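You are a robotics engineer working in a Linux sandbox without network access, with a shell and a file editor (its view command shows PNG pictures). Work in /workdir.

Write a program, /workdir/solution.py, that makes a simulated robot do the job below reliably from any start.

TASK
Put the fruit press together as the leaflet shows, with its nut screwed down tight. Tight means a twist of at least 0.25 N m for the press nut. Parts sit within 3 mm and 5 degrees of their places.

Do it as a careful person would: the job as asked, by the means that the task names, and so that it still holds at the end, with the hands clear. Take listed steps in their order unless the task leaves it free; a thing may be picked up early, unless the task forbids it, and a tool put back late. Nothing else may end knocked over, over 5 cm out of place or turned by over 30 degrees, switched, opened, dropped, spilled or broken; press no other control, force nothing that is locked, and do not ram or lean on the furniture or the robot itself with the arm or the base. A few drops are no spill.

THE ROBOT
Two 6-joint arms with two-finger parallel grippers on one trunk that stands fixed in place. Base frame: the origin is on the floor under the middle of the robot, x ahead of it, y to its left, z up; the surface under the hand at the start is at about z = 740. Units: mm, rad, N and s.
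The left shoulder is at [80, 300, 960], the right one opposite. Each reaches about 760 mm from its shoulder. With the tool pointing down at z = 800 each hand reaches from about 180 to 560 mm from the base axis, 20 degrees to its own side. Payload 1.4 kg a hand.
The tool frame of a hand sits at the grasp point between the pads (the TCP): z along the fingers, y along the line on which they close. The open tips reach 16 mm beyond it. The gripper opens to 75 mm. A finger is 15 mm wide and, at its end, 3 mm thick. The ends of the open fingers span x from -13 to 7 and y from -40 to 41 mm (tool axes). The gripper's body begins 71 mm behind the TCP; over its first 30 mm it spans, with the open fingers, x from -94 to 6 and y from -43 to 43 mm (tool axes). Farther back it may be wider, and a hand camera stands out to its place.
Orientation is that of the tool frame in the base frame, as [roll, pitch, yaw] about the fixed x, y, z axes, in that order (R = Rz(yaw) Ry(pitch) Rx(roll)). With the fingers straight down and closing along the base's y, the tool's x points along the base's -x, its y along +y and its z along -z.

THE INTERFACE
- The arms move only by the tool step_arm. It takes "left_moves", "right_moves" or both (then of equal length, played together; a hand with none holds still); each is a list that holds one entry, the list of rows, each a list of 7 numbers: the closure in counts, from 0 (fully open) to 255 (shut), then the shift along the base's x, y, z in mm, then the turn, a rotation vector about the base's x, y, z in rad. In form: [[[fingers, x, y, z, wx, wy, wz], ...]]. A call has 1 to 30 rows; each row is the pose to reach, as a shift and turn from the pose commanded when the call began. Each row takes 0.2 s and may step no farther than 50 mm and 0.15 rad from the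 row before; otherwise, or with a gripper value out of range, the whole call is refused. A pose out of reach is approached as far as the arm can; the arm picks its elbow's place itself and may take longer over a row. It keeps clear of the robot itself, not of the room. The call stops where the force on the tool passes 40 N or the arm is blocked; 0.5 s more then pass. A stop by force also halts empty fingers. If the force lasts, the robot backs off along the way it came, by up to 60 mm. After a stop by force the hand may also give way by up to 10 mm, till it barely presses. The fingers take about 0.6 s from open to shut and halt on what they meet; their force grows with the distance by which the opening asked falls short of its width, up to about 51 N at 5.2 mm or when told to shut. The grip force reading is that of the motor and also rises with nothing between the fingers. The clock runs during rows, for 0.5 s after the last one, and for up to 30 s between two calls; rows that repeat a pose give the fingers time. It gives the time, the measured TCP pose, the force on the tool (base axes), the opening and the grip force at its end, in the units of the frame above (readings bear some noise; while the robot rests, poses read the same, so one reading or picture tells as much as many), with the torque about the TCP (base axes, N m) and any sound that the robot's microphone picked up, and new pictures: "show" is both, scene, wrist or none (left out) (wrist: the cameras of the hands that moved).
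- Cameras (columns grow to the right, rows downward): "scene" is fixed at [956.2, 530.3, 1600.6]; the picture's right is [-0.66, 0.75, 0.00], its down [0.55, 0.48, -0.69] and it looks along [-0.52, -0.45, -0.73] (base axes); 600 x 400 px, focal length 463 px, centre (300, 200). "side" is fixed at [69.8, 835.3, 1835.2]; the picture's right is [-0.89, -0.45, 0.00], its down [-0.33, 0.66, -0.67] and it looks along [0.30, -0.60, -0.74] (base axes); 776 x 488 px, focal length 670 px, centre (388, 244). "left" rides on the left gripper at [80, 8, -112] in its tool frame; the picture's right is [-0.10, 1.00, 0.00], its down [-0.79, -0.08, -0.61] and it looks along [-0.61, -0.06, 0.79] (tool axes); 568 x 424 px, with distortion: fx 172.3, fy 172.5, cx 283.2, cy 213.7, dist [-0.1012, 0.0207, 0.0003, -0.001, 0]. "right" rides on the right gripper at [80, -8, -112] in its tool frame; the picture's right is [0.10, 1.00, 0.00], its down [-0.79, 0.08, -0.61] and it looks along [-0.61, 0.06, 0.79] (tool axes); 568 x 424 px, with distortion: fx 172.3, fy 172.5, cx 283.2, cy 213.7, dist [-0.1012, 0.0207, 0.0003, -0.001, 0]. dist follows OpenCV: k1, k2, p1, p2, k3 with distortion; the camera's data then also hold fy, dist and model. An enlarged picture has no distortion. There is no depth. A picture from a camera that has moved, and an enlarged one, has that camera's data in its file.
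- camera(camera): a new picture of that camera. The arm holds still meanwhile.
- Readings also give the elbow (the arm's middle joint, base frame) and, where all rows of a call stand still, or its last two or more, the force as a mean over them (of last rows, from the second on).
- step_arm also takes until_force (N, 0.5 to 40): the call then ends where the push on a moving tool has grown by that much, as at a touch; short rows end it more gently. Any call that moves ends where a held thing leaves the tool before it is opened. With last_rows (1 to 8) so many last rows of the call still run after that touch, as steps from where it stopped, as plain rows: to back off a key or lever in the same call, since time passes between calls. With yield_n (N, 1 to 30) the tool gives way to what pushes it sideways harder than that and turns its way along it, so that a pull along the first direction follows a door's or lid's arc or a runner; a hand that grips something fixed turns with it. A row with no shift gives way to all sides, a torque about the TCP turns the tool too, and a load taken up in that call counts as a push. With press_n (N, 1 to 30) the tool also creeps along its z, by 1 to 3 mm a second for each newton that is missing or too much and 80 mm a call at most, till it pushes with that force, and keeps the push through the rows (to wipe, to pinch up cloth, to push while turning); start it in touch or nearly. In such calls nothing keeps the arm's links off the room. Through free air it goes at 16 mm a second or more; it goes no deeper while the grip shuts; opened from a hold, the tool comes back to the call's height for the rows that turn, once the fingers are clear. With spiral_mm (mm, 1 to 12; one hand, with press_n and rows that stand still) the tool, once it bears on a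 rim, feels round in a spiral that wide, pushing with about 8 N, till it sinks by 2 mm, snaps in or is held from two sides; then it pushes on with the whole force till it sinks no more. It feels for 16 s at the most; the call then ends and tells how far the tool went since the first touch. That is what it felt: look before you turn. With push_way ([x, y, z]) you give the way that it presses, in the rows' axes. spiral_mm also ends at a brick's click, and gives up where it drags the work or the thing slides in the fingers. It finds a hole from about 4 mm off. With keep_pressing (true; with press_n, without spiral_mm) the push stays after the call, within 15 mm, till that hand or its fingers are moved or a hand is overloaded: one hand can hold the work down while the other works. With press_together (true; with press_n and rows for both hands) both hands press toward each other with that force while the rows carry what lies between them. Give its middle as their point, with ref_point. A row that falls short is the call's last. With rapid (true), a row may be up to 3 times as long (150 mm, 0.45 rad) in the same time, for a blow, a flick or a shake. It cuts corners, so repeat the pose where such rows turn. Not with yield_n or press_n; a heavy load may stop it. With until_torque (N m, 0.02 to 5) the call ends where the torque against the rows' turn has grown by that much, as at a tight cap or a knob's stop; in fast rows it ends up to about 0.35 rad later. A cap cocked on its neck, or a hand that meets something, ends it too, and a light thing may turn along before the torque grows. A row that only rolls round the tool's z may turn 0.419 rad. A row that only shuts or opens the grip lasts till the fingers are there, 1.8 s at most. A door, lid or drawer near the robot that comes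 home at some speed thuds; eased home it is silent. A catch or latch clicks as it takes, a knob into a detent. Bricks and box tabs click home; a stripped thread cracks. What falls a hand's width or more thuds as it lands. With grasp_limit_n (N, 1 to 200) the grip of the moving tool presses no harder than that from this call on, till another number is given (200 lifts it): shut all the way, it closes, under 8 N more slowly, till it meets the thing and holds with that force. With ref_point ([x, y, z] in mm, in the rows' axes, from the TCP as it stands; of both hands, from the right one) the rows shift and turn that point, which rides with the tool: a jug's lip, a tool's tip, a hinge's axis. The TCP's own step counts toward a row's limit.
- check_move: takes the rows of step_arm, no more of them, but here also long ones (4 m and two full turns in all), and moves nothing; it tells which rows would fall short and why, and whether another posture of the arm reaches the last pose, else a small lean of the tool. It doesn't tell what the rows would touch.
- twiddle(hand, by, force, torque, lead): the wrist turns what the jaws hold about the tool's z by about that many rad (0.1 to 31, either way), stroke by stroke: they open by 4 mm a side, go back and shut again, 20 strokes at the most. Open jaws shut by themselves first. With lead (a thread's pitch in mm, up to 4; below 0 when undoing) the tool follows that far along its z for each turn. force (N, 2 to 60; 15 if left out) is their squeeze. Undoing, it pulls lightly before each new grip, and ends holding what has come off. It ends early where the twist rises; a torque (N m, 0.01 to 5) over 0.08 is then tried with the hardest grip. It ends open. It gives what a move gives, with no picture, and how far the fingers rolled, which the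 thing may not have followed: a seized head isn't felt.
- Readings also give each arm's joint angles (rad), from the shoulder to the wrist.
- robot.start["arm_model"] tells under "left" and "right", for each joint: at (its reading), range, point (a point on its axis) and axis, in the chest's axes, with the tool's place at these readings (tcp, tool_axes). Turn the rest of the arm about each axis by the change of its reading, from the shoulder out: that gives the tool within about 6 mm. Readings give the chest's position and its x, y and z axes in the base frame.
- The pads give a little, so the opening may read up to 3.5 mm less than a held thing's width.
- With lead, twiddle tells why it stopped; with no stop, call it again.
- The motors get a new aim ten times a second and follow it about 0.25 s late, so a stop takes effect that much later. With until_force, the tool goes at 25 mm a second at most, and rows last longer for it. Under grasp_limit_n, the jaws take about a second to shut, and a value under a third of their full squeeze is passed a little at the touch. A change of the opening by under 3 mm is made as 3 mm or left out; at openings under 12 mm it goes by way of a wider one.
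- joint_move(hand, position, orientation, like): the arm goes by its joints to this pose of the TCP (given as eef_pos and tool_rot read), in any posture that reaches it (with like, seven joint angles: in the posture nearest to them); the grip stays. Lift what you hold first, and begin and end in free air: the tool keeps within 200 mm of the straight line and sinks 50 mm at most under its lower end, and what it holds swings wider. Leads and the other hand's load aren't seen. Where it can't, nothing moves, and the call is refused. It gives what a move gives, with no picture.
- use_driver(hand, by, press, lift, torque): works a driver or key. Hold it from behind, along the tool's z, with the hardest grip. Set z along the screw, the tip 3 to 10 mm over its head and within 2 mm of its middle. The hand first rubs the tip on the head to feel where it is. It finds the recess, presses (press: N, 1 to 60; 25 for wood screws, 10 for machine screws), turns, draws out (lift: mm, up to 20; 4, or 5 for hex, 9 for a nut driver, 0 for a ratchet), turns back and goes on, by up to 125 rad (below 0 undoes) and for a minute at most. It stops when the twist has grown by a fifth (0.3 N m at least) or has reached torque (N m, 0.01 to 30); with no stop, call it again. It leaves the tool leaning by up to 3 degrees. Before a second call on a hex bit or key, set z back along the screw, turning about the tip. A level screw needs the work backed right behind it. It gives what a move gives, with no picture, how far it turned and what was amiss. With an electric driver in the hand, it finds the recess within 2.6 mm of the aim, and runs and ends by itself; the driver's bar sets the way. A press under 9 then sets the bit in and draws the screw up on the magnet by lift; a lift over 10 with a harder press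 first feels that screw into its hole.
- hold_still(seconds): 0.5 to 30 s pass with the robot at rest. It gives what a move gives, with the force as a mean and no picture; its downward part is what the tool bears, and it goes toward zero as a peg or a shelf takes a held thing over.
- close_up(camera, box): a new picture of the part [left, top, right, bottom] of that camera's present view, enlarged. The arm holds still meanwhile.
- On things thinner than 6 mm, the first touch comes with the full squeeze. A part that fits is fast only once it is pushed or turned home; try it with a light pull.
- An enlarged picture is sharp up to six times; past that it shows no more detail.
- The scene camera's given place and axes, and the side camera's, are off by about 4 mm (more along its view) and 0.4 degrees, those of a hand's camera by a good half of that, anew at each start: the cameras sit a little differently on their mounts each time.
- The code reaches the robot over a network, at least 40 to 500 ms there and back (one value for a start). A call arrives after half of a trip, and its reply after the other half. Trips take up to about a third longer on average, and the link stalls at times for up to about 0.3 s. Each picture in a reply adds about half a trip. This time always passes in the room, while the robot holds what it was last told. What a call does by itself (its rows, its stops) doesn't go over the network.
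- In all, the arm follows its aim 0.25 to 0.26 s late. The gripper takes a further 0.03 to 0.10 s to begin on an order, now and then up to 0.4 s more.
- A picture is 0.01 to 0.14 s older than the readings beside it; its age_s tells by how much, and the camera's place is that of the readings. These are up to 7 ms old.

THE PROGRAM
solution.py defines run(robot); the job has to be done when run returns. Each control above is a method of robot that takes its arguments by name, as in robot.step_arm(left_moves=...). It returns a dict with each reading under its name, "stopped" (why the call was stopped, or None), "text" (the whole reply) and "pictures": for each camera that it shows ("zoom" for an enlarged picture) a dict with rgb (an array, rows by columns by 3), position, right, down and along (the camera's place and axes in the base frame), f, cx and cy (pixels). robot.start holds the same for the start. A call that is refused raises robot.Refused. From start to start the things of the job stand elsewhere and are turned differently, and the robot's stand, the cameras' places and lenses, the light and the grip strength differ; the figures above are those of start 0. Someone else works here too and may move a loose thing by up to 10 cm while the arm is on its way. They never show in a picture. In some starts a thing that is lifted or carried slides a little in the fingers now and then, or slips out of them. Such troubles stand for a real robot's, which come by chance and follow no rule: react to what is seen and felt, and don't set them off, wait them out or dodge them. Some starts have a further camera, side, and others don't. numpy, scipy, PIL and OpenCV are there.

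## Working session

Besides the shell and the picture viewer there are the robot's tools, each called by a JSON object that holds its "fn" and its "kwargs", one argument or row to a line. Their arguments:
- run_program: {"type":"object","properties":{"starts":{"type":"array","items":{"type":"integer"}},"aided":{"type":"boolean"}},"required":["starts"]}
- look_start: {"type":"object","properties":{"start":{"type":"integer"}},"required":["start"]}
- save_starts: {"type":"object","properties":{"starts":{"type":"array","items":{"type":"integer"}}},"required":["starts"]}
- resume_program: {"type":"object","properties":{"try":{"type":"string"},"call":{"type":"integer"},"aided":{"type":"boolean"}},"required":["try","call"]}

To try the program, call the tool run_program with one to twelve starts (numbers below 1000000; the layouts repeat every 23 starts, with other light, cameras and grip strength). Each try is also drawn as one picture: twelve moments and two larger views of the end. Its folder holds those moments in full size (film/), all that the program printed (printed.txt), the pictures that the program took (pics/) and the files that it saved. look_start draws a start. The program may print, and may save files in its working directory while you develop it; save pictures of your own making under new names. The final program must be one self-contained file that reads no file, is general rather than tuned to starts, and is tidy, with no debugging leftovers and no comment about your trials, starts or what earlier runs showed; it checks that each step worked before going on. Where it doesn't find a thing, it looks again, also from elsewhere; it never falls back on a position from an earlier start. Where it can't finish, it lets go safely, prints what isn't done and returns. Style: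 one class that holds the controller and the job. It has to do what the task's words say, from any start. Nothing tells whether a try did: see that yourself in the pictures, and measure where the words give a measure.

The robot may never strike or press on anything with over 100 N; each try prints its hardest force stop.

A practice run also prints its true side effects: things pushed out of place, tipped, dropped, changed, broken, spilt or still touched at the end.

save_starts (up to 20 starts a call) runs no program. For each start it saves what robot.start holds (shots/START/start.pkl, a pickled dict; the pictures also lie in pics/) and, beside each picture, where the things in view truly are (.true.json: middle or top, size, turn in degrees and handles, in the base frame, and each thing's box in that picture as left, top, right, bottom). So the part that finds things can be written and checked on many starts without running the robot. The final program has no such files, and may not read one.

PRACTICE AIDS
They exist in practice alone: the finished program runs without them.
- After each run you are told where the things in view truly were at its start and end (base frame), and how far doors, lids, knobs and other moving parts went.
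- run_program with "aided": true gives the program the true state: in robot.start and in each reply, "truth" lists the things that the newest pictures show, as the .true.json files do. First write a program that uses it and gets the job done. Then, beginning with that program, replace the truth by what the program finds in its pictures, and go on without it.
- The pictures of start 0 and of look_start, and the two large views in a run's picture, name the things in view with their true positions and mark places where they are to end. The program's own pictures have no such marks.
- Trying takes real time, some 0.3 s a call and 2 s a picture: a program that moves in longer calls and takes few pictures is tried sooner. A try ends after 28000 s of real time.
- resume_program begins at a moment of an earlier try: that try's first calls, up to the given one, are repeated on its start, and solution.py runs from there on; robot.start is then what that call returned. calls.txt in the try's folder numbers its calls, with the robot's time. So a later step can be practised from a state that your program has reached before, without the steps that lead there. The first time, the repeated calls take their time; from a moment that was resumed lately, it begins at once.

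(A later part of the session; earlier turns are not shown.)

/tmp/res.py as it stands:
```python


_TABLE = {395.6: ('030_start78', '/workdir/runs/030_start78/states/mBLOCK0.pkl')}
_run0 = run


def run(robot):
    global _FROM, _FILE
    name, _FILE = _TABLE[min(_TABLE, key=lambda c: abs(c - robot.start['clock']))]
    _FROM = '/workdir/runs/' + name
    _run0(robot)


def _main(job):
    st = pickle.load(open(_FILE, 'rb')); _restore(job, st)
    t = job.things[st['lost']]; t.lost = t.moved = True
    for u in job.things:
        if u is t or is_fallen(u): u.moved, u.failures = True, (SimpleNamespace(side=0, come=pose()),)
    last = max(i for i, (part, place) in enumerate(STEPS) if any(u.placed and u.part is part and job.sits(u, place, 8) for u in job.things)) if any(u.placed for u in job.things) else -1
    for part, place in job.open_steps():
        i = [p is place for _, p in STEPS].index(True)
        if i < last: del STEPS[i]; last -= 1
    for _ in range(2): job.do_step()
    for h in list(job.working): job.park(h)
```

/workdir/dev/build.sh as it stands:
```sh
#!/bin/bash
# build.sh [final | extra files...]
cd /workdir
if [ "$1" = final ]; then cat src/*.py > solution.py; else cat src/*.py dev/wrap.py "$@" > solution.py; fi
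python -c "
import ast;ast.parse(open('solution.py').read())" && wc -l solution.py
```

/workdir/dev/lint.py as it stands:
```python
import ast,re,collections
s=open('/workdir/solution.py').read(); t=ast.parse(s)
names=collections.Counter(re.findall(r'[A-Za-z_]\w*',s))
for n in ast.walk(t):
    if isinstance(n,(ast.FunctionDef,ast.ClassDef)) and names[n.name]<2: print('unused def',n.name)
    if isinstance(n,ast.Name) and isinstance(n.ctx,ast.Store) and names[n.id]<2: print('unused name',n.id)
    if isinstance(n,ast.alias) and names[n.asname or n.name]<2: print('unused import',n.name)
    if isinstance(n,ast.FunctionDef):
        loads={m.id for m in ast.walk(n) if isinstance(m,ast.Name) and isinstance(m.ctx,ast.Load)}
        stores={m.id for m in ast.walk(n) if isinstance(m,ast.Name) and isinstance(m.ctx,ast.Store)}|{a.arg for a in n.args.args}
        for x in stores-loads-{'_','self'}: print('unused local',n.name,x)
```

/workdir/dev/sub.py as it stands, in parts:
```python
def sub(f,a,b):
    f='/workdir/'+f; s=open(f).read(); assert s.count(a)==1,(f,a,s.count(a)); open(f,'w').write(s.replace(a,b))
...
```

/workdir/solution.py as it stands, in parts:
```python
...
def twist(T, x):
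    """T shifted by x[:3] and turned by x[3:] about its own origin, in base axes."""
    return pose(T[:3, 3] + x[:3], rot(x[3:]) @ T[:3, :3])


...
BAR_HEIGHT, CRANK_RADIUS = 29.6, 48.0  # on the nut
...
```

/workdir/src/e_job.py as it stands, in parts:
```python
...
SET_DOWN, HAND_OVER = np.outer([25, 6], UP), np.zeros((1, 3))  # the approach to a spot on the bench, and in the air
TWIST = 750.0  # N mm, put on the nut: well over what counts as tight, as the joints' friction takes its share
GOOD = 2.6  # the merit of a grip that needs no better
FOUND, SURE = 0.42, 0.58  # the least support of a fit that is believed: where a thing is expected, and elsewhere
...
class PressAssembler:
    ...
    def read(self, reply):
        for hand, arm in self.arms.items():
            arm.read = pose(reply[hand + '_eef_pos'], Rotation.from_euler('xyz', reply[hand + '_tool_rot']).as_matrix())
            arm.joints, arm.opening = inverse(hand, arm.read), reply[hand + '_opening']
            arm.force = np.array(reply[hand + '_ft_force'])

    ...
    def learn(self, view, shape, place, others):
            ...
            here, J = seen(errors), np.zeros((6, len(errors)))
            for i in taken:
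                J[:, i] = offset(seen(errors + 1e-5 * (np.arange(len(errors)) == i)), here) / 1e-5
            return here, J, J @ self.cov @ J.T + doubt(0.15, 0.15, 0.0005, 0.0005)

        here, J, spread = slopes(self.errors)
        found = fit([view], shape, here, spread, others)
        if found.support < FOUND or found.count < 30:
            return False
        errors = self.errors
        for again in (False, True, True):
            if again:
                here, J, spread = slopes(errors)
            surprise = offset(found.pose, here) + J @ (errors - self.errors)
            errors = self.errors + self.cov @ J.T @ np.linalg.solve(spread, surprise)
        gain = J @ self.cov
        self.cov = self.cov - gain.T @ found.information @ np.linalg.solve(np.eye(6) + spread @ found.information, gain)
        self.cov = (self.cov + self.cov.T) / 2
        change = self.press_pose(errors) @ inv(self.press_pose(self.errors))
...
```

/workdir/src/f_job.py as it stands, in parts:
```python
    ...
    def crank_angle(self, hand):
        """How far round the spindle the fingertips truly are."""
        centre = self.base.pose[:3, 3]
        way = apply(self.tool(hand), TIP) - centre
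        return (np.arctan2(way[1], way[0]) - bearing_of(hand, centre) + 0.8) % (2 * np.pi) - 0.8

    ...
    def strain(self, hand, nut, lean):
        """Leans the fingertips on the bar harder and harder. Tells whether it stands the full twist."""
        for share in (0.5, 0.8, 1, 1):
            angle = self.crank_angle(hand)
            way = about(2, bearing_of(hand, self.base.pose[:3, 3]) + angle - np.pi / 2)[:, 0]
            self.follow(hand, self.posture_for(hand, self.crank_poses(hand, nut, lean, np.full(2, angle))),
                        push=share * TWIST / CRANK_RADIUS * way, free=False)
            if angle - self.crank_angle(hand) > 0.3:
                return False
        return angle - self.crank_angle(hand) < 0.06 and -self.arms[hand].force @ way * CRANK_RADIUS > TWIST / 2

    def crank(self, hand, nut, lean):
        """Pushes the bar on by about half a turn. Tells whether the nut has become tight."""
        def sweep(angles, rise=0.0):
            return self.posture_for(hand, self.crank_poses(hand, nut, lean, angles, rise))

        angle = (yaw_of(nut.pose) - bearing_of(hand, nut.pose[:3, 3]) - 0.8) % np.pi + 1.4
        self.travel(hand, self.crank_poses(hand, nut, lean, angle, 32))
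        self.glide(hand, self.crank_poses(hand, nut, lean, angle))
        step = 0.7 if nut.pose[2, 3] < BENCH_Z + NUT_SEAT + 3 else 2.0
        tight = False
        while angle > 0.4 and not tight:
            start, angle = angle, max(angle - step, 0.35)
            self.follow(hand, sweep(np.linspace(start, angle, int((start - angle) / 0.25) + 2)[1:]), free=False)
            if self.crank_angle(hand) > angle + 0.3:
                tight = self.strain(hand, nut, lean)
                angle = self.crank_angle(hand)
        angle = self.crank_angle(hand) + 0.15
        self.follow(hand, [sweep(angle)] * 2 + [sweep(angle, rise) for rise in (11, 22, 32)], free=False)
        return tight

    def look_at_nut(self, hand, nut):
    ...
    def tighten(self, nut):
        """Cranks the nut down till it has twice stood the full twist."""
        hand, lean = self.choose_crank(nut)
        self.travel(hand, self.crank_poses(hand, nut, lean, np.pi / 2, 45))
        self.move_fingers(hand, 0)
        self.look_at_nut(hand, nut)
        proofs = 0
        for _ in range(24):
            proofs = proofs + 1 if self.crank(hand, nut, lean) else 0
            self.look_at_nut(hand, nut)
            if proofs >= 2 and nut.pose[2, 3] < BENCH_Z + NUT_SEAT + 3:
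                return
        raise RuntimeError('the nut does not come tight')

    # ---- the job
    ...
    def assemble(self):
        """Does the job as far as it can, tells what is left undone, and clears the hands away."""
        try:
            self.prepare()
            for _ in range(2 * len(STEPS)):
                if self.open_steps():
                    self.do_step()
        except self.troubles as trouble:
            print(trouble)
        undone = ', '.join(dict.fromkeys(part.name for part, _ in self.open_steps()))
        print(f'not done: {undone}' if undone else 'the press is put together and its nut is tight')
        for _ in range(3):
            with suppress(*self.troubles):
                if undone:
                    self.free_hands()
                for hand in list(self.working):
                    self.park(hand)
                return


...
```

```bash
cd /workdir; grep -n "make_out" runs/036_start78/log.txt | cut -c1-120; head -3 runs/036_start78/calls.txt; python dev/multi.py 1 036_start78:BLOCK:2
```

```text
10: 404.7    16    make_out block (v1 v2 v3) True [682.1 -149.7 751.4 y75.0 t89.7] truth []
75: 471.9   103    make_out block (v13 v14 v15) True [693.6 -119.2 751.4 y54.3 t89.8] truth []
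105: 508.9   148    make_out block (v20 v21 v22) True [723.6 -105.5 751.5 y42.2 t89.9] truth []
158: 583.5   237    make_out block (v29 v30 v31) True [395.7 -278.1 752.1 y119.9 t89.8] truth []
208: 657.7   320    make_out block (v38 v39 v40) True [419.0 -188.2 752.0 y-13.2 t90.4] truth []
1 0.8 s joint_move
2 2.3 s step_arm
3 5.7 s step_arm
2270 solution.py
036_start78 call 273 273 509.3 s close_up
```

{"fn": "resume_program", "kwargs": {
  "try": "036_start78",
  "call": 273,
  "aided": true
}}

```text
start 78: the program ran to its end; ended at 602 s after 50 calls; force stops 0; side effects: none; picture: runs/038_start78/film.png
truly, at the start (base frame, mm): oak stave middle [487.0, 277.0, 798.0], turned -90.0 degrees; oak stave middle [487.0, 235.0, 798.0], turned -90.0 degrees; oak stave middle [487.0, 193.0, 798.0], turned -90.0 degrees; oak stave middle [487.0, 151.0, 798.0], turned -90.0 degrees; oak stave middle [486.0, 109.0, 798.0], turned -90.0 degrees; oak stave middle [486.0, -198.0, 798.0], turned -81.0 degrees; oak stave middle [492.0, -239.0, 798.0], turned -81.0 degrees; oak stave middle [499.0, -281.0, 798.0], turned -81.0 degrees; oak stave middle [505.0, -322.0, 798.0], turned -81.0 degrees; oak stave middle [511.0, -364.0, 798.0], turned -81.0 degrees; steel hoop middle [637.0, 316.0, 751.0], turned -67.0 degrees; half plate middle [387.0, -159.0, 761.0], turned -112.0 degrees; press block middle [616.0, -188.0, 773.0], turned -70.0 degrees; half plate middle [399.0, -426.0, 761.0], turned -77.0 degrees; press block middle [605.0, -275.0, 773.0], turned -80.0 degrees; thrust collar middle [401.0, 87.0, 748.0], turned -67.0 degrees
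truly, at the end (base frame, mm): oak stave middle [487.0, 277.0, 798.0], turned -90.0 degrees; oak stave middle [487.0, 235.0, 798.0], turned -90.0 degrees; oak stave middle [487.0, 193.0, 798.0], turned -90.0 degrees; oak stave middle [487.0, 151.0, 798.0], turned -90.0 degrees; oak stave middle [486.0, 109.0, 798.0], turned -90.0 degrees; oak stave middle [486.0, -198.0, 798.0], turned -81.0 degrees; oak stave middle [492.0, -239.0, 798.0], turned -81.0 degrees; oak stave middle [499.0, -281.0, 798.0], turned -81.0 degrees; oak stave middle [505.0, -322.0, 798.0], turned -81.0 degrees; oak stave middle [511.0, -364.0, 798.0], turned -81.0 degrees; steel hoop middle [637.0, 316.0, 751.0], turned -67.0 degrees; half plate middle [550.0, -51.0, 806.0], turned -90.0 degrees; press block middle [520.0, -75.0, 840.0], turned 90.0 degrees; half plate middle [491.0, -50.0, 806.0], turned 90.0 degrees; press block middle [521.0, -25.0, 840.0], turned -90.0 degrees; thrust collar middle [401.0, 87.0, 748.0], turned -67.0 degrees
```

```bash
cd /workdir; grep -n "take \|put \|leave\|shove\|TROUBLE\|STEP\|make_out\|call " runs/038_start78/log.txt | cut -c1-200 | sed -n 1,60p; dev/build.sh
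```

```text
1:   0.0     0  === STEP 3 after call 273
5: 512.9     3     . call 274 r 14 miss [ 0.27 -1.89  3.28] F [-1.5  0.4 -0.2] open 74.5
8: 516.8     8     . call 276 r 14 miss [ 0.63  1.72 -2.36] F [-5.2 -4.6 -3. ] open 74.5
10: 516.8    16    make_out block (v1 v2 v3) True [723.5 -105.4 751.6 y36.4 t90.0] truth [([705.0, -78.0, 752.0], -56.0, 90), ([521.0, -25.0, 840.0], -90.0, 0)]
14: 516.8    16   take {block right merit 2.90 w66/75 lean 95 pad [-2.  0. 33.] [723.5 -105.4 751.6 y36.4 t90.0] -> [-161.4 -134.9 40.1 y90.3 t90.0] RELAY}
16: 527.5    23     . call 279 r 15 miss [-2.29 -2.92 -2.05] F [-3.  -0.7  0.9] open 74.5
18: 528.5    26    . call 281 r 1 miss [-1.57 -1.12  0.22] F [-5.  -2.7  0.3] open 74.5
19: 529.8    27    . call 282 r 3 miss [-1.75  0.55 -1.5 ] F [-7.1 -2.2  2. ] open 74.5
20: 530.6    27    . call 283 r 1 miss [ 1.34 -0.63  2.18] F [-0.7  0.5  1. ] open 74.5
21: 531.5    28    . call 284 r 1 miss [ 2.   -0.36  1.91] F [ 4.1  2.1 -1. ] open 74.5
22: 532.3    29    . call 285 r 1 miss [1.72 1.05 2.62] F [ 4.2  1.  -0.9] open 74.5
23: 533.2    30    . call 286 r 1 miss [0.37 0.08 1.54] F [-1.1  0.4 -0.7] open 74.5
24: 536.5    33    . call 288 r 4 miss [-2.03  0.72 -6.47] F [-0.9 -1.  -1.8] open 65.3
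25: 536.5    33   put {block right merit 2.90 w66/75 lean 95 pad [-2.  0. 33.] [723.5 -105.4 751.6 y36.4 t90.0] -> [-161.4 -134.9 40.1 y90.3 t90.0] RELAY}
27: 546.4    46     . call 290 r 32 miss [-0.98  0.3  -1.02] F [-1.2  0.6  0.7] open 65.3
32: 547.8    49    . call 292 r 2 miss [-0.25  0.57 -0.39] F [-0.3  0.3  0.8] open 65.3
33: 548.6    51    . call 293 r 1 miss [0.6  0.82 0.49] F [-1.2  0.2 -0.5] open 65.3
34: 549.4    52    . call 294 r 1 miss [0.72 0.26 0.72] F [ 0.4 -0.3 -0.6] open 65.3
35: 550.6    53    . call 295 r 3 miss [ 0.3  -0.03  0.27] F [-0.3 -0.7  0.8] open 65.3
36: 550.6    53    leave right
37: 551.4    54     . call 296 r 1 miss [ 0.29 -0.74  0.35] F [0.8 0.  0.2] open 65.3
38: 554.7    57     . call 298 r 7 miss [-0.46 -0.9   0.85] F [ 0.4  0.8 -1. ] open 75.0
41: 554.7    57   take {block left merit 3.30 w24/38 lean 45 pad [ 0. 23. 53.] [423.3 -183.0 780.1 y-90.0 t90.0] -> [0.0 -25.5 67.0 y90.0 t0.0]}
44: 560.0    61      . call 299 r 20 miss [-1.26  0.14  0.64] F [-0.7  1.7 -2.6] open 75.0
45: 568.9    69     . call 301 l 37 miss [-0.34 -0.07 -2.03] F [ 0.9 -1.   1.6] open 38.0
47: 570.6    71    . call 303 l 4 miss [-0.51  1.05 -1.19] F [-0.8 -0.5  0.4] open 38.0
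48: 571.4    72    . call 304 l 1 miss [-1.42  1.2  -0.54] F [-0.4  2.2  1.2] open 38.0
49: 572.2    73    . call 305 l 1 miss [-0.49  0.48 -0.66] F [-1.3  2.   1.4] open 38.0
50: 574.9    76    . call 307 l 4 miss [ 0.86  2.3  -2.76] F [ 0.   0.8 -3. ] open 23.2
51: 574.9    76   put {block left merit 3.30 w24/38 lean 45 pad [ 0. 23. 53.] [423.3 -183.0 780.1 y-90.0 t90.0] -> [0.0 -25.5 67.0 y90.0 t0.0]}
53: 584.0    87     . call 309 l 23 miss [2.15 0.6  1.73] F [ 0.2 -0.1  0.4] open 23.2
60: 586.3    93    . call 312 l 3 miss [-0.52 -0.92  0.36] F [ 2.9 -5.8 -1.8] open 23.2
61: 587.1    94    . call 313 l 1 miss [ 0.53 -1.9   1.  ] F [ 0.8 -0.2 -0.7] open 23.2
62: 587.9    95    . call 314 l 1 miss [-0.56  0.04 -0.38] F [ 1.3 -1.7 -1.4] open 23.2
64: 589.1    97     . call 315 l 3 miss [ 1.69 -1.46  5.61] F [-0.1  0.2  0.7] open 23.2
66: 590.1    98    . call 316 l 1 miss [ 0.72 -0.96  1.23] F [ 1.9 -3.7 -0.1] open 23.2
67: 591.1   100    . call 317 l 1 miss [ 0.48 -0.44  0.9 ] F [ 2.9 -3.4 -0.2] open 23.2
68: 591.1   100    leave left
69: 591.9   101     . call 318 l 1 miss [ 0.14  0.78 -0.59] F [-0.9  0.9 -1.1] open 23.2
70: 594.6   104     . call 320 l 4 miss [-1.91  0.84 -3.49] F [-0.8 -0.8 -1. ] open 33.4
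75: 602.3   113   . call 323 l 30 miss [-1.12  1.22  3.07] F [1.1 0.8 0. ] open 33.4
2246 solution.py
```

```bash
cd /workdir; python - <<'E'
exec(open('dev/sub.py').read())
F='src/f_job.py'
sub(F,"Leans the fingertips on the bar harder and harder. Tells whether it stands the full twist.","Leans the fingertips on the bar harder and harder. Gives the twist that it stands, or 0 if it turns on.")
sub(F,"""                return False
        return angle - self.crank_angle(hand) < 0.06 and -self.arms[hand].force @ way * CRANK_RADIUS > TWIST / 2
""","""                return 0.0
        return -self.arms[hand].force @ way * CRANK_RADIUS if angle - self.crank_angle(hand) < 0.06 else 0.0
""")
sub(F,"Pushes the bar on by about half a turn. Tells whether the nut has become tight.","Pushes the bar on by about half a turn, or till the nut is tight. Gives the twist that it has stood.")
sub(F,"""        tight = False
        while angle > 0.4 and not tight:""","""        borne = 0.0
        while angle > 0.4 and borne < TIGHT:""")
sub(F,"tight = self.strain(hand, nut, lean)","borne = self.strain(hand, nut, lean)")
sub(F,"        return tight\n","        return borne\n")
sub(F,"""            proofs = proofs + 1 if self.crank(hand, nut, lean) else 0
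""","""            borne = self.crank(hand, nut, lean)
            proofs = proofs + 1 if borne >= TIGHT else 0
""")
sub(F,"""NUT_SEAT + 3:
                return
""","""NUT_SEAT + 3:
                print(f'the nut stands a twist of {borne / 1000:.2f} N m')
                return
""")
sub(F,"'the press is put together and its nut is tight'","'the press is put together'")
sub('src/e_job.py',"""TWIST = 750.0  # N mm, put on the nut: well over what counts as tight, as the joints' friction takes its share
""","""TWIST, TIGHT = 750.0, 375.0  # N mm, put on the nut and to be felt: over the 250 asked, as the joints have friction
""")
E
dev/build.sh final; python dev/lint.py; awk 'length>120' solution.py; sed -n '/def strain/,/---- the job/p' solution.py; python -c "import solution"
```

```text
2062 solution.py
unused def __init__
    def strain(self, hand, nut, lean):
        """Leans the fingertips on the bar harder and harder. Gives the twist that it stands, or 0 if it turns on."""
        for share in (0.5, 0.8, 1, 1):
            angle = self.crank_angle(hand)
            way = about(2, bearing_of(hand, self.base.pose[:3, 3]) + angle - np.pi / 2)[:, 0]
            self.follow(hand, self.posture_for(hand, self.crank_poses(hand, nut, lean, np.full(2, angle))),
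                        push=share * TWIST / CRANK_RADIUS * way, free=False)
            if angle - self.crank_angle(hand) > 0.3:
                return 0.0
        return -self.arms[hand].force @ way * CRANK_RADIUS if angle - self.crank_angle(hand) < 0.06 else 0.0

    def crank(self, hand, nut, lean):
        """Pushes the bar on by about half a turn, or till the nut is tight. Gives the twist that it has stood."""
        def sweep(angles, rise=0.0):
            return self.posture_for(hand, self.crank_poses(hand, nut, lean, angles, rise))

        angle = (yaw_of(nut.pose) - bearing_of(hand, nut.pose[:3, 3]) - 0.8) % np.pi + 1.4
        self.travel(hand, self.crank_poses(hand, nut, lean, angle, 32))
        self.glide(hand, self.crank_poses(hand, nut, lean, angle))
        step = 0.7 if nut.pose[2, 3] < BENCH_Z + NUT_SEAT + 3 else 2.0
        borne = 0.0
        while angle > 0.4 and borne < TIGHT:
            start, angle = angle, max(angle - step, 0.35)
            self.follow(hand, sweep(np.linspace(start, angle, int((start - angle) / 0.25) + 2)[1:]), free=False)
            if self.crank_angle(hand) > angle + 0.3:
                borne = self.strain(hand, nut, lean)
                angle = self.crank_angle(hand)
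        angle = self.crank_angle(hand) + 0.15
        self.follow(hand, [sweep(angle)] * 2 + [sweep(angle, rise) for rise in (11, 22, 32)], free=False)
        return borne

    def look_at_nut(self, hand, nut):
        """Measures the height of the nut on the spindle and the turn of its bar."""
        centre = np.r_[self.base.pose[:2, 3], nut.pose[2, 3]]
        views = self.look_at_press(hand, centre + drum(62, -5, 45).corners[0])
        others = self.shapes(nut)
        seen = [[(view, thinned(visible_edges(view, NUT.shape, T, others), 150)) for view in views]
                for T in pose(centre) @ turned(48)[:24]]
        turn = np.argmax([sum(agreement(view, e, e.uv[None], 4)[0] for view, e in both if len(e.uv)) for both in seen])
        found = fit(views, NUT.shape, standing(*centre, turn * np.pi / 24), doubt(1, 2, 0.02, 0.1), others)
        nut.pose = found.pose
        if found.support < FOUND or np.linalg.norm(nut.pose[:2, 3] - centre[:2]) > 4 or tilt_of(nut.pose) > 0.12:
            nut.lost = True
            raise RuntimeError('the nut is not on the spindle')

    def tighten(self, nut):
        """Cranks the nut down till it has twice stood the full twist."""
        hand, lean = self.choose_crank(nut)
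        self.travel(hand, self.crank_poses(hand, nut, lean, np.pi / 2, 45))
        self.move_fingers(hand, 0)
        self.look_at_nut(hand, nut)
        proofs = 0
        for _ in range(24):
            borne = self.crank(hand, nut, lean)
            proofs = proofs + 1 if borne >= TIGHT else 0
            self.look_at_nut(hand, nut)
            if proofs >= 2 and nut.pose[2, 3] < BENCH_Z + NUT_SEAT + 3:
                print(f'the nut stands a twist of {borne / 1000:.2f} N m')
                return
        raise RuntimeError('the nut does not come tight')

    # ---- the job
```

{"fn": "run_program", "kwargs": {
  "starts": [94,97,103,98,106,16,17,18,19,20,21,22],
  "aided": false
}}

```text
start 94: the program ran to its end; ended at 1477 s after 867 calls; force stops 0; side effects: none; picture: runs/039_start94/film.png
truly, at the start (base frame, mm): oak stave middle [538.0, 317.0, 798.0], turned -93.0 degrees; oak stave middle [536.0, 275.0, 798.0], turned -93.0 degrees; oak stave middle [534.0, 233.0, 798.0], turned -93.0 degrees; oak stave middle [531.0, 191.0, 798.0], turned -93.0 degrees; oak stave middle [529.0, 149.0, 798.0], turned -93.0 degrees; oak stave middle [548.0, -187.0, 798.0], turned -89.0 degrees; oak stave middle [549.0, -229.0, 798.0], turned -89.0 degrees; oak stave middle [550.0, -271.0, 798.0], turned -89.0 degrees; oak stave middle [550.0, -313.0, 798.0], turned -89.0 degrees; oak stave middle [551.0, -355.0, 798.0], turned -89.0 degrees; steel hoop middle [675.0, 291.0, 751.0], turned -92.0 degrees; half plate middle [451.0, -121.0, 761.0], turned -63.0 degrees; press block middle [749.0, -194.0, 773.0], turned -101.0 degrees; half plate middle [458.0, -288.0, 761.0], turned -108.0 degrees; press block middle [652.0, -320.0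, 773.0], turned -112.0 degrees; thrust collar middle [457.0, 53.0, 748.0], turned -85.0 degrees
truly, at the end (base frame, mm): oak stave middle [506.0, -21.0, 835.0], turned -162.0 degrees; oak stave middle [530.0, -54.0, 835.0], turned -126.0 degrees; oak stave middle [570.0, 67.0, 835.0], turned -90.0 degrees; oak stave middle [634.0, 20.0, 835.0], turned -162.0 degrees; oak stave middle [609.0, 54.0, 835.0], turned -126.0 degrees; oak stave middle [531.0, 54.0, 835.0], turned -54.0 degrees; oak stave middle [507.0, 21.0, 835.0], turned -18.0 degrees; oak stave middle [570.0, -67.0, 835.0], turned -90.0 degrees; oak stave middle [634.0, -20.0, 835.0], turned -18.0 degrees; oak stave middle [610.0, -54.0, 835.0], turned -54.0 degrees; steel hoop middle [572.0, 0.0, 877.0], turned -107.0 degrees; half plate middle [601.0, 1.0, 806.0], turned -90.0 degrees; press block middle [571.0, -26.0, 840.0], turned -90.0 degrees; half plate middle [541.0, 0.0, 806.0], turned 90.0 degrees; press block middle [571.0, 25.0, 840.0], turned -90.0 degrees; thrust collar middle [571.0, 0.0, 881.0], turned -115.0 degrees
the half plate is not where it was; trying again
the stave does not go into its place; trying again
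the nut stands a twist of 0.82 N m
the press is put together

start 97: the program ran to its end; ended at 952 s after 533 calls; force stops 0; side effects: none; picture: runs/039_start97/film.png
truly, at the start (base frame, mm): oak stave middle [206.0, 604.0, 798.0], turned -49.0 degrees; oak stave middle [234.0, 573.0, 798.0], turned -49.0 degrees; oak stave middle [262.0, 541.0, 798.0], turned -49.0 degrees; oak stave middle [289.0, 510.0, 798.0], turned -49.0 degrees; oak stave middle [317.0, 478.0, 798.0], turned -49.0 degrees; oak stave middle [541.0, 256.0, 798.0], turned -42.0 degrees; oak stave middle [573.0, 228.0, 798.0], turned -42.0 degrees; oak stave middle [604.0, 200.0, 798.0], turned -42.0 degrees; oak stave middle [635.0, 172.0, 798.0], turned -42.0 degrees; oak stave middle [666.0, 144.0, 798.0], turned -42.0 degrees; steel hoop middle [379.0, 684.0, 751.0], turned -74.0 degrees; half plate middle [444.0, 190.0, 761.0], turned -15.0 degrees; press block middle [580.0, 386.0, 773.0], turned -41.0 degrees; half plate middle [639.0, 39.0, 761.0], turned -41.0 degrees; press block middle [703.0, 260.0, 773.0], turned -74.0 degrees; thrust collar middle [292.0, 318.0, 748.0], turned -73.0 degrees
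truly, at the end (base frame, mm): oak stave middle [486.0, 321.0, 835.0], turned -45.0 degrees; oak stave middle [469.0, 427.0, 835.0], turned -117.0 degrees; oak stave middle [449.0, 302.0, 835.0], turned -81.0 degrees; oak stave middle [498.0, 398.0, 835.0], turned -153.0 degrees; oak stave middle [391.0, 415.0, 835.0], turned -44.0 degrees; oak stave middle [373.0, 378.0, 835.0], turned -9.0 degrees; oak stave middle [428.0, 434.0, 835.0], turned -81.0 degrees; oak stave middle [505.0, 358.0, 835.0], turned -9.0 degrees; oak stave middle [379.0, 337.0, 835.0], turned -153.0 degrees; oak stave middle [408.0, 309.0, 835.0], turned 63.0 degrees; steel hoop middle [440.0, 368.0, 877.0], turned -88.0 degrees; half plate middle [418.0, 346.0, 806.0], turned 135.0 degrees; press block middle [457.0, 349.0, 840.0], turned -45.0 degrees; half plate middle [460.0, 389.0, 806.0], turned -45.0 degrees; press block middle [421.0, 386.0, 840.0], turned -45.0 degrees; thrust collar middle [439.0, 368.0, 881.0], turned 77.0 degrees
the left arm was stopped: out of reach; trying again
the nut stands a twist of 0.81 N m
the press is put together

start 103: the program ran to its end; ended at 1022 s after 557 calls; force stops 0; side effects: none; picture: runs/039_start103/film.png
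truly, at the start (base frame, mm): oak stave middle [174.0, 610.0, 798.0], turned -39.0 degrees; oak stave middle [207.0, 584.0, 798.0], turned -39.0 degrees; oak stave middle [240.0, 558.0, 798.0], turned -39.0 degrees; oak stave middle [273.0, 531.0, 798.0], turned -39.0 degrees; oak stave middle [305.0, 505.0, 798.0], turned -39.0 degrees; oak stave middle [578.0, 187.0, 798.0], turned -42.0 degrees; oak stave middle [609.0, 158.0, 798.0], turned -42.0 degrees; oak stave middle [640.0, 130.0, 798.0], turned -42.0 degrees; oak stave middle [671.0, 102.0, 798.0], turned -42.0 degrees; oak stave middle [702.0, 74.0, 798.0], turned -42.0 degrees; steel hoop middle [335.0, 726.0, 751.0], turned -13.0 degrees; half plate middle [447.0, 206.0, 761.0], turned -25.0 degrees; press block middle [579.0, 311.0, 773.0], turned -15.0 degrees; half plate middle [536.0, 68.0, 761.0], turned -55.0 degrees; press block middle [730.0, 236.0, 773.0], turned -12.0 degrees; thrust collar middle [271.0, 380.0, 748.0], turned -61.0 degrees
truly, at the end (base frame, mm): oak stave middle [372.0, 378.0, 835.0], turned -9.0 degrees; oak stave middle [485.0, 320.0, 835.0], turned -45.0 degrees; oak stave middle [428.0, 434.0, 835.0], turned -81.0 degrees; oak stave middle [498.0, 398.0, 835.0], turned -153.0 degrees; oak stave middle [469.0, 427.0, 835.0], turned -117.0 degrees; oak stave middle [505.0, 358.0, 835.0], turned -9.0 degrees; oak stave middle [391.0, 415.0, 835.0], turned -44.0 degrees; oak stave middle [449.0, 302.0, 835.0], turned 99.0 degrees; oak stave middle [379.0, 337.0, 835.0], turned 27.0 degrees; oak stave middle [408.0, 308.0, 835.0], turned 63.0 degrees; steel hoop middle [439.0, 368.0, 876.0], turned -50.0 degrees; half plate middle [459.0, 389.0, 806.0], turned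 -45.0 degrees; press block middle [421.0, 385.0, 840.0], turned -45.0 degrees; half plate middle [418.0, 346.0, 806.0], turned 135.0 degrees; press block middle [457.0, 349.0, 840.0], turned 135.0 degrees; thrust collar middle [438.0, 367.0, 881.0], turned 180.0 degrees
the nut stands a twist of 0.79 N m
the press is put together

start 98: the program ran to its end; ended at 1082 s after 672 calls; force stops 0; side effects: none; picture: runs/039_start98/film.png
truly, at the start (base frame, mm): oak stave middle [530.0, 333.0, 798.0], turned -80.0 degrees; oak stave middle [537.0, 292.0, 798.0], turned -80.0 degrees; oak stave middle [545.0, 250.0, 798.0], turned -80.0 degrees; oak stave middle [552.0, 209.0, 798.0], turned -80.0 degrees; oak stave middle [560.0, 168.0, 798.0], turned -80.0 degrees; oak stave middle [532.0, -274.0, 798.0], turned -88.0 degrees; oak stave middle [533.0, -316.0, 798.0], turned -88.0 degrees; oak stave middle [534.0, -358.0, 798.0], turned -88.0 degrees; oak stave middle [536.0, -400.0, 798.0], turned -88.0 degrees; oak stave middle [537.0, -442.0, 798.0], turned -88.0 degrees; steel hoop middle [759.0, 242.0, 751.0], turned -102.0 degrees; half plate middle [433.0, -249.0, 761.0], turned -98.0 degrees; press block middle [694.0, -257.0, 773.0], turned -84.0 degrees; half plate middle [428.0, -384.0, 761.0], turned -86.0 degrees; press block middle [696.0, -350.0, 773.0], turned -85.0 degrees; thrust collar middle [443.0, 75.0, 748.0], turned -101.0 degrees
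truly, at the end (base frame, mm): oak stave middle [506.0, -71.0, 835.0], turned -162.0 degrees; oak stave middle [610.0, 4.0, 835.0], turned -126.0 degrees; oak stave middle [531.0, -104.0, 835.0], turned -126.0 degrees; oak stave middle [570.0, 18.0, 835.0], turned -90.0 degrees; oak stave middle [506.0, -29.0, 835.0], turned -18.0 degrees; oak stave middle [531.0, 4.0, 835.0], turned -54.0 degrees; oak stave middle [570.0, -116.0, 835.0], turned -90.0 degrees; oak stave middle [633.0, -70.0, 835.0], turned -18.0 degrees; oak stave middle [634.0, -29.0, 835.0], turned 18.0 degrees; oak stave middle [609.0, -104.0, 835.0], turned -54.0 degrees; steel hoop middle [569.0, -48.0, 877.0], turned -167.0 degrees; half plate middle [600.0, -50.0, 806.0], turned -90.0 degrees; press block middle [569.0, -25.0, 840.0], turned -89.0 degrees; half plate middle [541.0, -50.0, 806.0], turned 90.0 degrees; press block middle [570.0, -76.0, 840.0], turned -90.0 degrees; thrust collar middle [570.0, -51.0, 881.0], turned -64.0 degrees
the half plate slipped out of the fingers; trying again
the fingers missed the hoop; trying again
the fingers missed the hoop; trying again
the collar slipped out of the fingers; trying again
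the nut stands a twist of 0.83 N m
the press is put together

start 106: the program ran to its end; ended at 1002 s after 610 calls; force stops 0; side effects: none; picture: runs/039_start106/film.png
truly, at the start (base frame, mm): oak stave middle [530.0, 324.0, 798.0], turned -89.0 degrees; oak stave middle [530.0, 282.0, 798.0], turned -89.0 degrees; oak stave middle [531.0, 240.0, 798.0], turned -89.0 degrees; oak stave middle [532.0, 198.0, 798.0], turned -89.0 degrees; oak stave middle [533.0, 156.0, 798.0], turned -89.0 degrees; oak stave middle [548.0, -156.0, 798.0], turned -85.0 degrees; oak stave middle [551.0, -197.0, 798.0], turned -85.0 degrees; oak stave middle [554.0, -239.0, 798.0], turned -85.0 degrees; oak stave middle [558.0, -281.0, 798.0], turned -85.0 degrees; oak stave middle [561.0, -323.0, 798.0], turned -85.0 degrees; steel hoop middle [731.0, 331.0, 751.0], turned -82.0 degrees; half plate middle [443.0, -80.0, 761.0], turned -94.0 degrees; press block middle [671.0, -199.0, 773.0], turned -101.0 degrees; half plate middle [443.0, -290.0, 761.0], turned -84.0 degrees; press block middle [674.0, -251.0, 773.0], turned -91.0 degrees; thrust collar middle [427.0, 177.0, 748.0], turned -84.0 degrees
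truly, at the end (base frame, mm): oak stave middle [531.0, -54.0, 835.0], turned -126.0 degrees; oak stave middle [531.0, 54.0, 835.0], turned -54.0 degrees; oak stave middle [570.0, 67.0, 835.0], turned -90.0 degrees; oak stave middle [610.0, 54.0, 835.0], turned -126.0 degrees; oak stave middle [634.0, 20.0, 835.0], turned -162.0 degrees; oak stave middle [506.0, -20.0, 835.0], turned 18.0 degrees; oak stave middle [506.0, 20.0, 835.0], turned -18.0 degrees; oak stave middle [570.0, -67.0, 835.0], turned -90.0 degrees; oak stave middle [610.0, -54.0, 835.0], turned -54.0 degrees; oak stave middle [634.0, -20.0, 835.0], turned -18.0 degrees; steel hoop middle [570.0, 0.0, 876.0], turned -90.0 degrees; half plate middle [600.0, 0.0, 806.0], turned -90.0 degrees; press block middle [570.0, -26.0, 840.0], turned -90.0 degrees; half plate middle [541.0, 0.0, 806.0], turned 90.0 degrees; press block middle [570.0, 26.0, 840.0], turned -89.0 degrees; thrust collar middle [571.0, -1.0, 881.0], turned -40.0 degrees
the nut stands a twist of 1.11 N m
the press is put together

start 16: the program ran to its end; ended at 1174 s after 600 calls; force stops 0; side effects: none; picture: runs/039_start16/film.png
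truly, at the start (base frame, mm): oak stave middle [512.0, 258.0, 798.0], turned -88.0 degrees; oak stave middle [514.0, 216.0, 798.0], turned -88.0 degrees; oak stave middle [516.0, 174.0, 798.0], turned -88.0 degrees; oak stave middle [518.0, 132.0, 798.0], turned -88.0 degrees; oak stave middle [520.0, 90.0, 798.0], turned -88.0 degrees; oak stave middle [494.0, -237.0, 798.0], turned -80.0 degrees; oak stave middle [502.0, -278.0, 798.0], turned -80.0 degrees; oak stave middle [509.0, -319.0, 798.0], turned -80.0 degrees; oak stave middle [517.0, -361.0, 798.0], turned -80.0 degrees; oak stave middle [524.0, -402.0, 798.0], turned -80.0 degrees; steel hoop middle [711.0, 284.0, 751.0], turned -65.0 degrees; half plate middle [391.0, -111.0, 761.0], turned -89.0 degrees; press block middle [629.0, -181.0, 773.0], turned -93.0 degrees; half plate middle [400.0, -384.0, 761.0], turned -79.0 degrees; press block middle [618.0, -295.0, 773.0], turned -90.0 degrees; thrust collar middle [398.0, 7.0, 748.0], turned -85.0 degrees
truly, at the end (base frame, mm): oak stave middle [584.0, -30.0, 835.0], turned -162.0 degrees; oak stave middle [457.0, -71.0, 835.0], turned -162.0 degrees; oak stave middle [560.0, 4.0, 835.0], turned -126.0 degrees; oak stave middle [456.0, -30.0, 835.0], turned 162.0 degrees; oak stave middle [481.0, -104.0, 835.0], turned -126.0 degrees; oak stave middle [481.0, 4.0, 835.0], turned -54.0 degrees; oak stave middle [520.0, 16.0, 835.0], turned -90.0 degrees; oak stave middle [520.0, -117.0, 835.0], turned -90.0 degrees; oak stave middle [560.0, -104.0, 835.0], turned -54.0 degrees; oak stave middle [584.0, -71.0, 835.0], turned -18.0 degrees; steel hoop middle [520.0, -52.0, 877.0], turned -22.0 degrees; half plate middle [551.0, -49.0, 806.0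], turned -90.0 degrees; press block middle [520.0, -24.0, 840.0], turned -89.0 degrees; half plate middle [491.0, -50.0, 806.0], turned 90.0 degrees; press block middle [519.0, -76.0, 840.0], turned -90.0 degrees; thrust collar middle [520.0, -51.0, 881.0], turned -99.0 degrees
the nut stands a twist of 0.86 N m
the press is put together

start 17: the program ran to its end; ended at 836 s after 566 calls; force stops 0; side effects: none; picture: runs/039_start17/film.png
truly, at the start (base frame, mm): oak stave middle [516.0, 270.0, 798.0], turned -89.0 degrees; oak stave middle [516.0, 228.0, 798.0], turned -89.0 degrees; oak stave middle [517.0, 186.0, 798.0], turned -89.0 degrees; oak stave middle [517.0, 144.0, 798.0], turned -89.0 degrees; oak stave middle [518.0, 102.0, 798.0], turned -89.0 degrees; oak stave middle [496.0, -259.0, 798.0], turned -85.0 degrees; oak stave middle [499.0, -301.0, 798.0], turned -85.0 degrees; oak stave middle [503.0, -342.0, 798.0], turned -85.0 degrees; oak stave middle [506.0, -384.0, 798.0], turned -85.0 degrees; oak stave middle [510.0, -426.0, 798.0], turned -85.0 degrees; steel hoop middle [691.0, 266.0, 751.0], turned -72.0 degrees; half plate middle [391.0, -137.0, 761.0], turned -80.0 degrees; press block middle [601.0, -174.0, 773.0], turned -104.0 degrees; half plate middle [368.0, -366.0, 761.0], turned -91.0 degrees; press block middle [602.0, -365.0, 773.0], turned -120.0 degrees; thrust collar middle [371.0, 115.0, 748.0], turned -79.0 degrees
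truly, at the end (base frame, mm): oak stave middle [457.0, -71.0, 835.0], turned -162.0 degrees; oak stave middle [583.0, -29.0, 835.0], turned -162.0 degrees; oak stave middle [559.0, 4.0, 835.0], turned -126.0 degrees; oak stave middle [481.0, -104.0, 835.0], turned -126.0 degrees; oak stave middle [456.0, -29.0, 835.0], turned 162.0 degrees; oak stave middle [481.0, 4.0, 835.0], turned -54.0 degrees; oak stave middle [520.0, 17.0, 835.0], turned -90.0 degrees; oak stave middle [520.0, -117.0, 835.0], turned -90.0 degrees; oak stave middle [559.0, -104.0, 835.0], turned -54.0 degrees; oak stave middle [584.0, -70.0, 835.0], turned -18.0 degrees; steel hoop middle [519.0, -51.0, 877.0], turned -100.0 degrees; half plate middle [549.0, -51.0, 806.0], turned -90.0 degrees; press block middle [520.0, -76.0, 840.0], turned -90.0 degrees; half plate middle [491.0, -49.0, 806.0], turned 90.0 degrees; press block middle [521.0, -24.0, 840.0], turned -90.0 degrees; thrust collar middle [521.0, -51.0, 881.0], turned -34.0 degrees
the nut stands a twist of 0.88 N m
the press is put together

start 18: the program ran to its end; ended at 1065 s after 613 calls; force stops 0; side effects: none; picture: runs/039_start18/film.png
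truly, at the start (base frame, mm): oak stave middle [518.0, 302.0, 798.0], turned -94.0 degrees; oak stave middle [515.0, 260.0, 798.0], turned -94.0 degrees; oak stave middle [512.0, 218.0, 798.0], turned -94.0 degrees; oak stave middle [509.0, 176.0, 798.0], turned -94.0 degrees; oak stave middle [507.0, 134.0, 798.0], turned -94.0 degrees; oak stave middle [529.0, -168.0, 798.0], turned -98.0 degrees; oak stave middle [523.0, -210.0, 798.0], turned -98.0 degrees; oak stave middle [517.0, -251.0, 798.0], turned -98.0 degrees; oak stave middle [511.0, -293.0, 798.0], turned -98.0 degrees; oak stave middle [505.0, -334.0, 798.0], turned -98.0 degrees; steel hoop middle [681.0, 290.0, 751.0], turned -67.0 degrees; half plate middle [408.0, -252.0, 761.0], turned -109.0 degrees; press block middle [619.0, -146.0, 773.0], turned -93.0 degrees; half plate middle [411.0, -430.0, 761.0], turned -99.0 degrees; press block middle [648.0, -239.0, 773.0], turned -77.0 degrees; thrust collar middle [398.0, 47.0, 748.0], turned -95.0 degrees
truly, at the end (base frame, mm): oak stave middle [560.0, 4.0, 835.0], turned -126.0 degrees; oak stave middle [520.0, 17.0, 835.0], turned -90.0 degrees; oak stave middle [457.0, -71.0, 835.0], turned -162.0 degrees; oak stave middle [481.0, -104.0, 835.0], turned -126.0 degrees; oak stave middle [456.0, -29.0, 835.0], turned 162.0 degrees; oak stave middle [480.0, 4.0, 835.0], turned -54.0 degrees; oak stave middle [520.0, -117.0, 835.0], turned -90.0 degrees; oak stave middle [559.0, -104.0, 835.0], turned -54.0 degrees; oak stave middle [584.0, -70.0, 835.0], turned -18.0 degrees; oak stave middle [584.0, -29.0, 835.0], turned -162.0 degrees; steel hoop middle [520.0, -50.0, 876.0], turned -81.0 degrees; half plate middle [549.0, -50.0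, 806.0], turned -89.0 degrees; press block middle [521.0, -76.0, 840.0], turned -90.0 degrees; half plate middle [491.0, -50.0, 806.0], turned 90.0 degrees; press block middle [520.0, -25.0, 840.0], turned -90.0 degrees; thrust collar middle [521.0, -50.0, 881.0], turned -65.0 degrees
the nut stands a twist of 1.06 N m
the press is put together

start 19: the program ran to its end; ended at 881 s after 567 calls; force stops 0; side effects: none; picture: runs/039_start19/film.png
truly, at the start (base frame, mm): oak stave middle [524.0, 326.0, 798.0], turned -90.0 degrees; oak stave middle [524.0, 284.0, 798.0], turned -90.0 degrees; oak stave middle [524.0, 242.0, 798.0], turned -90.0 degrees; oak stave middle [524.0, 200.0, 798.0], turned -90.0 degrees; oak stave middle [524.0, 158.0, 798.0], turned -90.0 degrees; oak stave middle [513.0, -250.0, 798.0], turned -95.0 degrees; oak stave middle [510.0, -292.0, 798.0], turned -95.0 degrees; oak stave middle [506.0, -334.0, 798.0], turned -95.0 degrees; oak stave middle [503.0, -376.0, 798.0], turned -95.0 degrees; oak stave middle [500.0, -418.0, 798.0], turned -95.0 degrees; steel hoop middle [713.0, 275.0, 751.0], turned -84.0 degrees; half plate middle [412.0, -253.0, 761.0], turned -75.0 degrees; press block middle [604.0, -265.0, 773.0], turned -94.0 degrees; half plate middle [415.0, -435.0, 761.0], turned -91.0 degrees; press block middle [625.0, -340.0, 773.0], turned -108.0 degrees; thrust collar middle [382.0, 26.0, 748.0], turned -100.0 degrees
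truly, at the end (base frame, mm): oak stave middle [520.0, 17.0, 835.0], turned -90.0 degrees; oak stave middle [584.0, -30.0, 835.0], turned -162.0 degrees; oak stave middle [559.0, 4.0, 835.0], turned -126.0 degrees; oak stave middle [456.0, -71.0, 835.0], turned -162.0 degrees; oak stave middle [456.0, -30.0, 835.0], turned 162.0 degrees; oak stave middle [481.0, -104.0, 835.0], turned -125.0 degrees; oak stave middle [480.0, 4.0, 835.0], turned -53.0 degrees; oak stave middle [520.0, -117.0, 835.0], turned -90.0 degrees; oak stave middle [560.0, -104.0, 835.0], turned -54.0 degrees; oak stave middle [584.0, -70.0, 835.0], turned -18.0 degrees; steel hoop middle [520.0, -49.0, 876.0], turned -70.0 degrees; half plate middle [491.0, -50.0, 806.0], turned 90.0 degrees; press block middle [519.0, -75.0, 840.0], turned -90.0 degrees; half plate middle [549.0, -49.0, 806.0], turned -90.0 degrees; press block middle [521.0, -25.0, 840.0], turned -89.0 degrees; thrust collar middle [520.0, -51.0, 881.0], turned -69.0 degrees
the nut stands a twist of 0.82 N m
the press is put together

start 20: the program ran to its end; ended at 863 s after 577 calls; force stops 0; side effects: none; picture: runs/039_start20/film.png
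truly, at the start (base frame, mm): oak stave middle [510.0, 338.0, 798.0], turned -93.0 degrees; oak stave middle [508.0, 296.0, 798.0], turned -93.0 degrees; oak stave middle [506.0, 254.0, 798.0], turned -93.0 degrees; oak stave middle [504.0, 212.0, 798.0], turned -93.0 degrees; oak stave middle [502.0, 170.0, 798.0], turned -93.0 degrees; oak stave middle [494.0, -257.0, 798.0], turned -84.0 degrees; oak stave middle [499.0, -299.0, 798.0], turned -84.0 degrees; oak stave middle [503.0, -340.0, 798.0], turned -84.0 degrees; oak stave middle [508.0, -382.0, 798.0], turned -84.0 degrees; oak stave middle [512.0, -424.0, 798.0], turned -84.0 degrees; steel hoop middle [693.0, 256.0, 751.0], turned -117.0 degrees; half plate middle [407.0, -208.0, 761.0], turned -78.0 degrees; press block middle [616.0, -168.0, 773.0], turned -118.0 degrees; half plate middle [377.0, -397.0, 761.0], turned -92.0 degrees; press block middle [694.0, -316.0, 773.0], turned -90.0 degrees; thrust collar middle [392.0, 86.0, 748.0], turned -104.0 degrees
truly, at the end (base frame, mm): oak stave middle [457.0, -71.0, 835.0], turned -162.0 degrees; oak stave middle [456.0, -30.0, 835.0], turned 162.0 degrees; oak stave middle [481.0, -104.0, 835.0], turned -126.0 degrees; oak stave middle [558.0, 4.0, 835.0], turned -126.0 degrees; oak stave middle [584.0, -29.0, 835.0], turned -162.0 degrees; oak stave middle [481.0, 4.0, 835.0], turned -54.0 degrees; oak stave middle [520.0, -117.0, 835.0], turned -90.0 degrees; oak stave middle [520.0, 17.0, 835.0], turned -90.0 degrees; oak stave middle [560.0, -104.0, 835.0], turned -54.0 degrees; oak stave middle [584.0, -71.0, 835.0], turned -18.0 degrees; steel hoop middle [521.0, -51.0, 877.0], turned -157.0 degrees; half plate middle [550.0, -51.0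, 806.0], turned -90.0 degrees; press block middle [520.0, -76.0, 840.0], turned -90.0 degrees; half plate middle [491.0, -50.0, 806.0], turned 90.0 degrees; press block middle [520.0, -26.0, 840.0], turned -90.0 degrees; thrust collar middle [521.0, -51.0, 881.0], turned -83.0 degrees
the nut stands a twist of 0.82 N m
the press is put together

start 21: the program ran to its end; ended at 1041 s after 657 calls; force stops 0; side effects: none; picture: runs/039_start21/film.png
truly, at the start (base frame, mm): oak stave middle [509.0, 327.0, 798.0], turned -91.0 degrees; oak stave middle [508.0, 285.0, 798.0], turned -91.0 degrees; oak stave middle [508.0, 243.0, 798.0], turned -91.0 degrees; oak stave middle [507.0, 201.0, 798.0], turned -91.0 degrees; oak stave middle [506.0, 159.0, 798.0], turned -91.0 degrees; oak stave middle [507.0, -246.0, 798.0], turned -89.0 degrees; oak stave middle [507.0, -288.0, 798.0], turned -89.0 degrees; oak stave middle [508.0, -330.0, 798.0], turned -89.0 degrees; oak stave middle [508.0, -372.0, 798.0], turned -89.0 degrees; oak stave middle [509.0, -414.0, 798.0], turned -89.0 degrees; steel hoop middle [646.0, 313.0, 751.0], turned -85.0 degrees; half plate middle [391.0, -162.0, 761.0], turned -100.0 degrees; press block middle [598.0, -208.0, 773.0], turned -85.0 degrees; half plate middle [412.0, -310.0, 761.0], turned -77.0 degrees; press block middle [638.0, -333.0, 773.0], turned -117.0 degrees; thrust collar middle [389.0, 137.0, 748.0], turned -80.0 degrees
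truly, at the end (base frame, mm): oak stave middle [456.0, -71.0, 835.0], turned -162.0 degrees; oak stave middle [520.0, 17.0, 835.0], turned -90.0 degrees; oak stave middle [481.0, 4.0, 835.0], turned -54.0 degrees; oak stave middle [560.0, 4.0, 835.0], turned -126.0 degrees; oak stave middle [584.0, -30.0, 835.0], turned -162.0 degrees; oak stave middle [456.0, -29.0, 835.0], turned -18.0 degrees; oak stave middle [481.0, -104.0, 835.0], turned -126.0 degrees; oak stave middle [520.0, -117.0, 835.0], turned -90.0 degrees; oak stave middle [559.0, -105.0, 835.0], turned -54.0 degrees; oak stave middle [584.0, -70.0, 835.0], turned -18.0 degrees; steel hoop middle [520.0, -49.0, 876.0], turned -34.0 degrees; half plate middle [550.0, -50.0, 806.0], turned -90.0 degrees; press block middle [521.0, -25.0, 840.0], turned -89.0 degrees; half plate middle [491.0, -51.0, 806.0], turned 90.0 degrees; press block middle [521.0, -76.0, 840.0], turned -90.0 degrees; thrust collar middle [521.0, -50.0, 881.0], turned -36.0 degrees
the hoop slipped out of the fingers; trying again
no hand could bring the hoop to its place from where it was; trying again
the hoop slipped out of the fingers; trying again
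the nut stands a twist of 0.82 N m
the press is put together

start 22: the program ran to its end; ended at 940 s after 564 calls; force stops 0; side effects: none; picture: runs/039_start22/film.png
truly, at the start (base frame, mm): oak stave middle [483.0, 265.0, 798.0], turned -91.0 degrees; oak stave middle [482.0, 223.0, 798.0], turned -91.0 degrees; oak stave middle [481.0, 181.0, 798.0], turned -91.0 degrees; oak stave middle [481.0, 139.0, 798.0], turned -91.0 degrees; oak stave middle [480.0, 97.0, 798.0], turned -91.0 degrees; oak stave middle [499.0, -199.0, 798.0], turned -83.0 degrees; oak stave middle [503.0, -241.0, 798.0], turned -83.0 degrees; oak stave middle [508.0, -282.0, 798.0], turned -83.0 degrees; oak stave middle [513.0, -324.0, 798.0], turned -83.0 degrees; oak stave middle [518.0, -366.0, 798.0], turned -83.0 degrees; steel hoop middle [643.0, 269.0, 751.0], turned -115.0 degrees; half plate middle [384.0, -122.0, 761.0], turned -108.0 degrees; press block middle [624.0, -227.0, 773.0], turned -111.0 degrees; half plate middle [405.0, -284.0, 761.0], turned -108.0 degrees; press block middle [653.0, -317.0, 773.0], turned -103.0 degrees; thrust collar middle [393.0, 19.0, 748.0], turned -107.0 degrees
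truly, at the end (base frame, mm): oak stave middle [456.0, -71.0, 835.0], turned -162.0 degrees; oak stave middle [481.0, -105.0, 835.0], turned -126.0 degrees; oak stave middle [560.0, 4.0, 835.0], turned -126.0 degrees; oak stave middle [456.0, -29.0, 835.0], turned 162.0 degrees; oak stave middle [584.0, -71.0, 835.0], turned -18.0 degrees; oak stave middle [481.0, 4.0, 835.0], turned -54.0 degrees; oak stave middle [520.0, 17.0, 835.0], turned -90.0 degrees; oak stave middle [520.0, -117.0, 835.0], turned -90.0 degrees; oak stave middle [560.0, -104.0, 835.0], turned -54.0 degrees; oak stave middle [584.0, -29.0, 835.0], turned 18.0 degrees; steel hoop middle [521.0, -50.0, 876.0], turned -85.0 degrees; half plate middle [491.0, -51.0, 806.0], turned 90.0 degrees; press block middle [521.0, -24.0, 840.0], turned -90.0 degrees; half plate middle [550.0, -50.0, 806.0], turned -89.0 degrees; press block middle [522.0, -76.0, 840.0], turned -90.0 degrees; thrust collar middle [520.0, -50.0, 881.0], turned -81.0 degrees
the nut stands a twist of 0.85 N m
the press is put together
```

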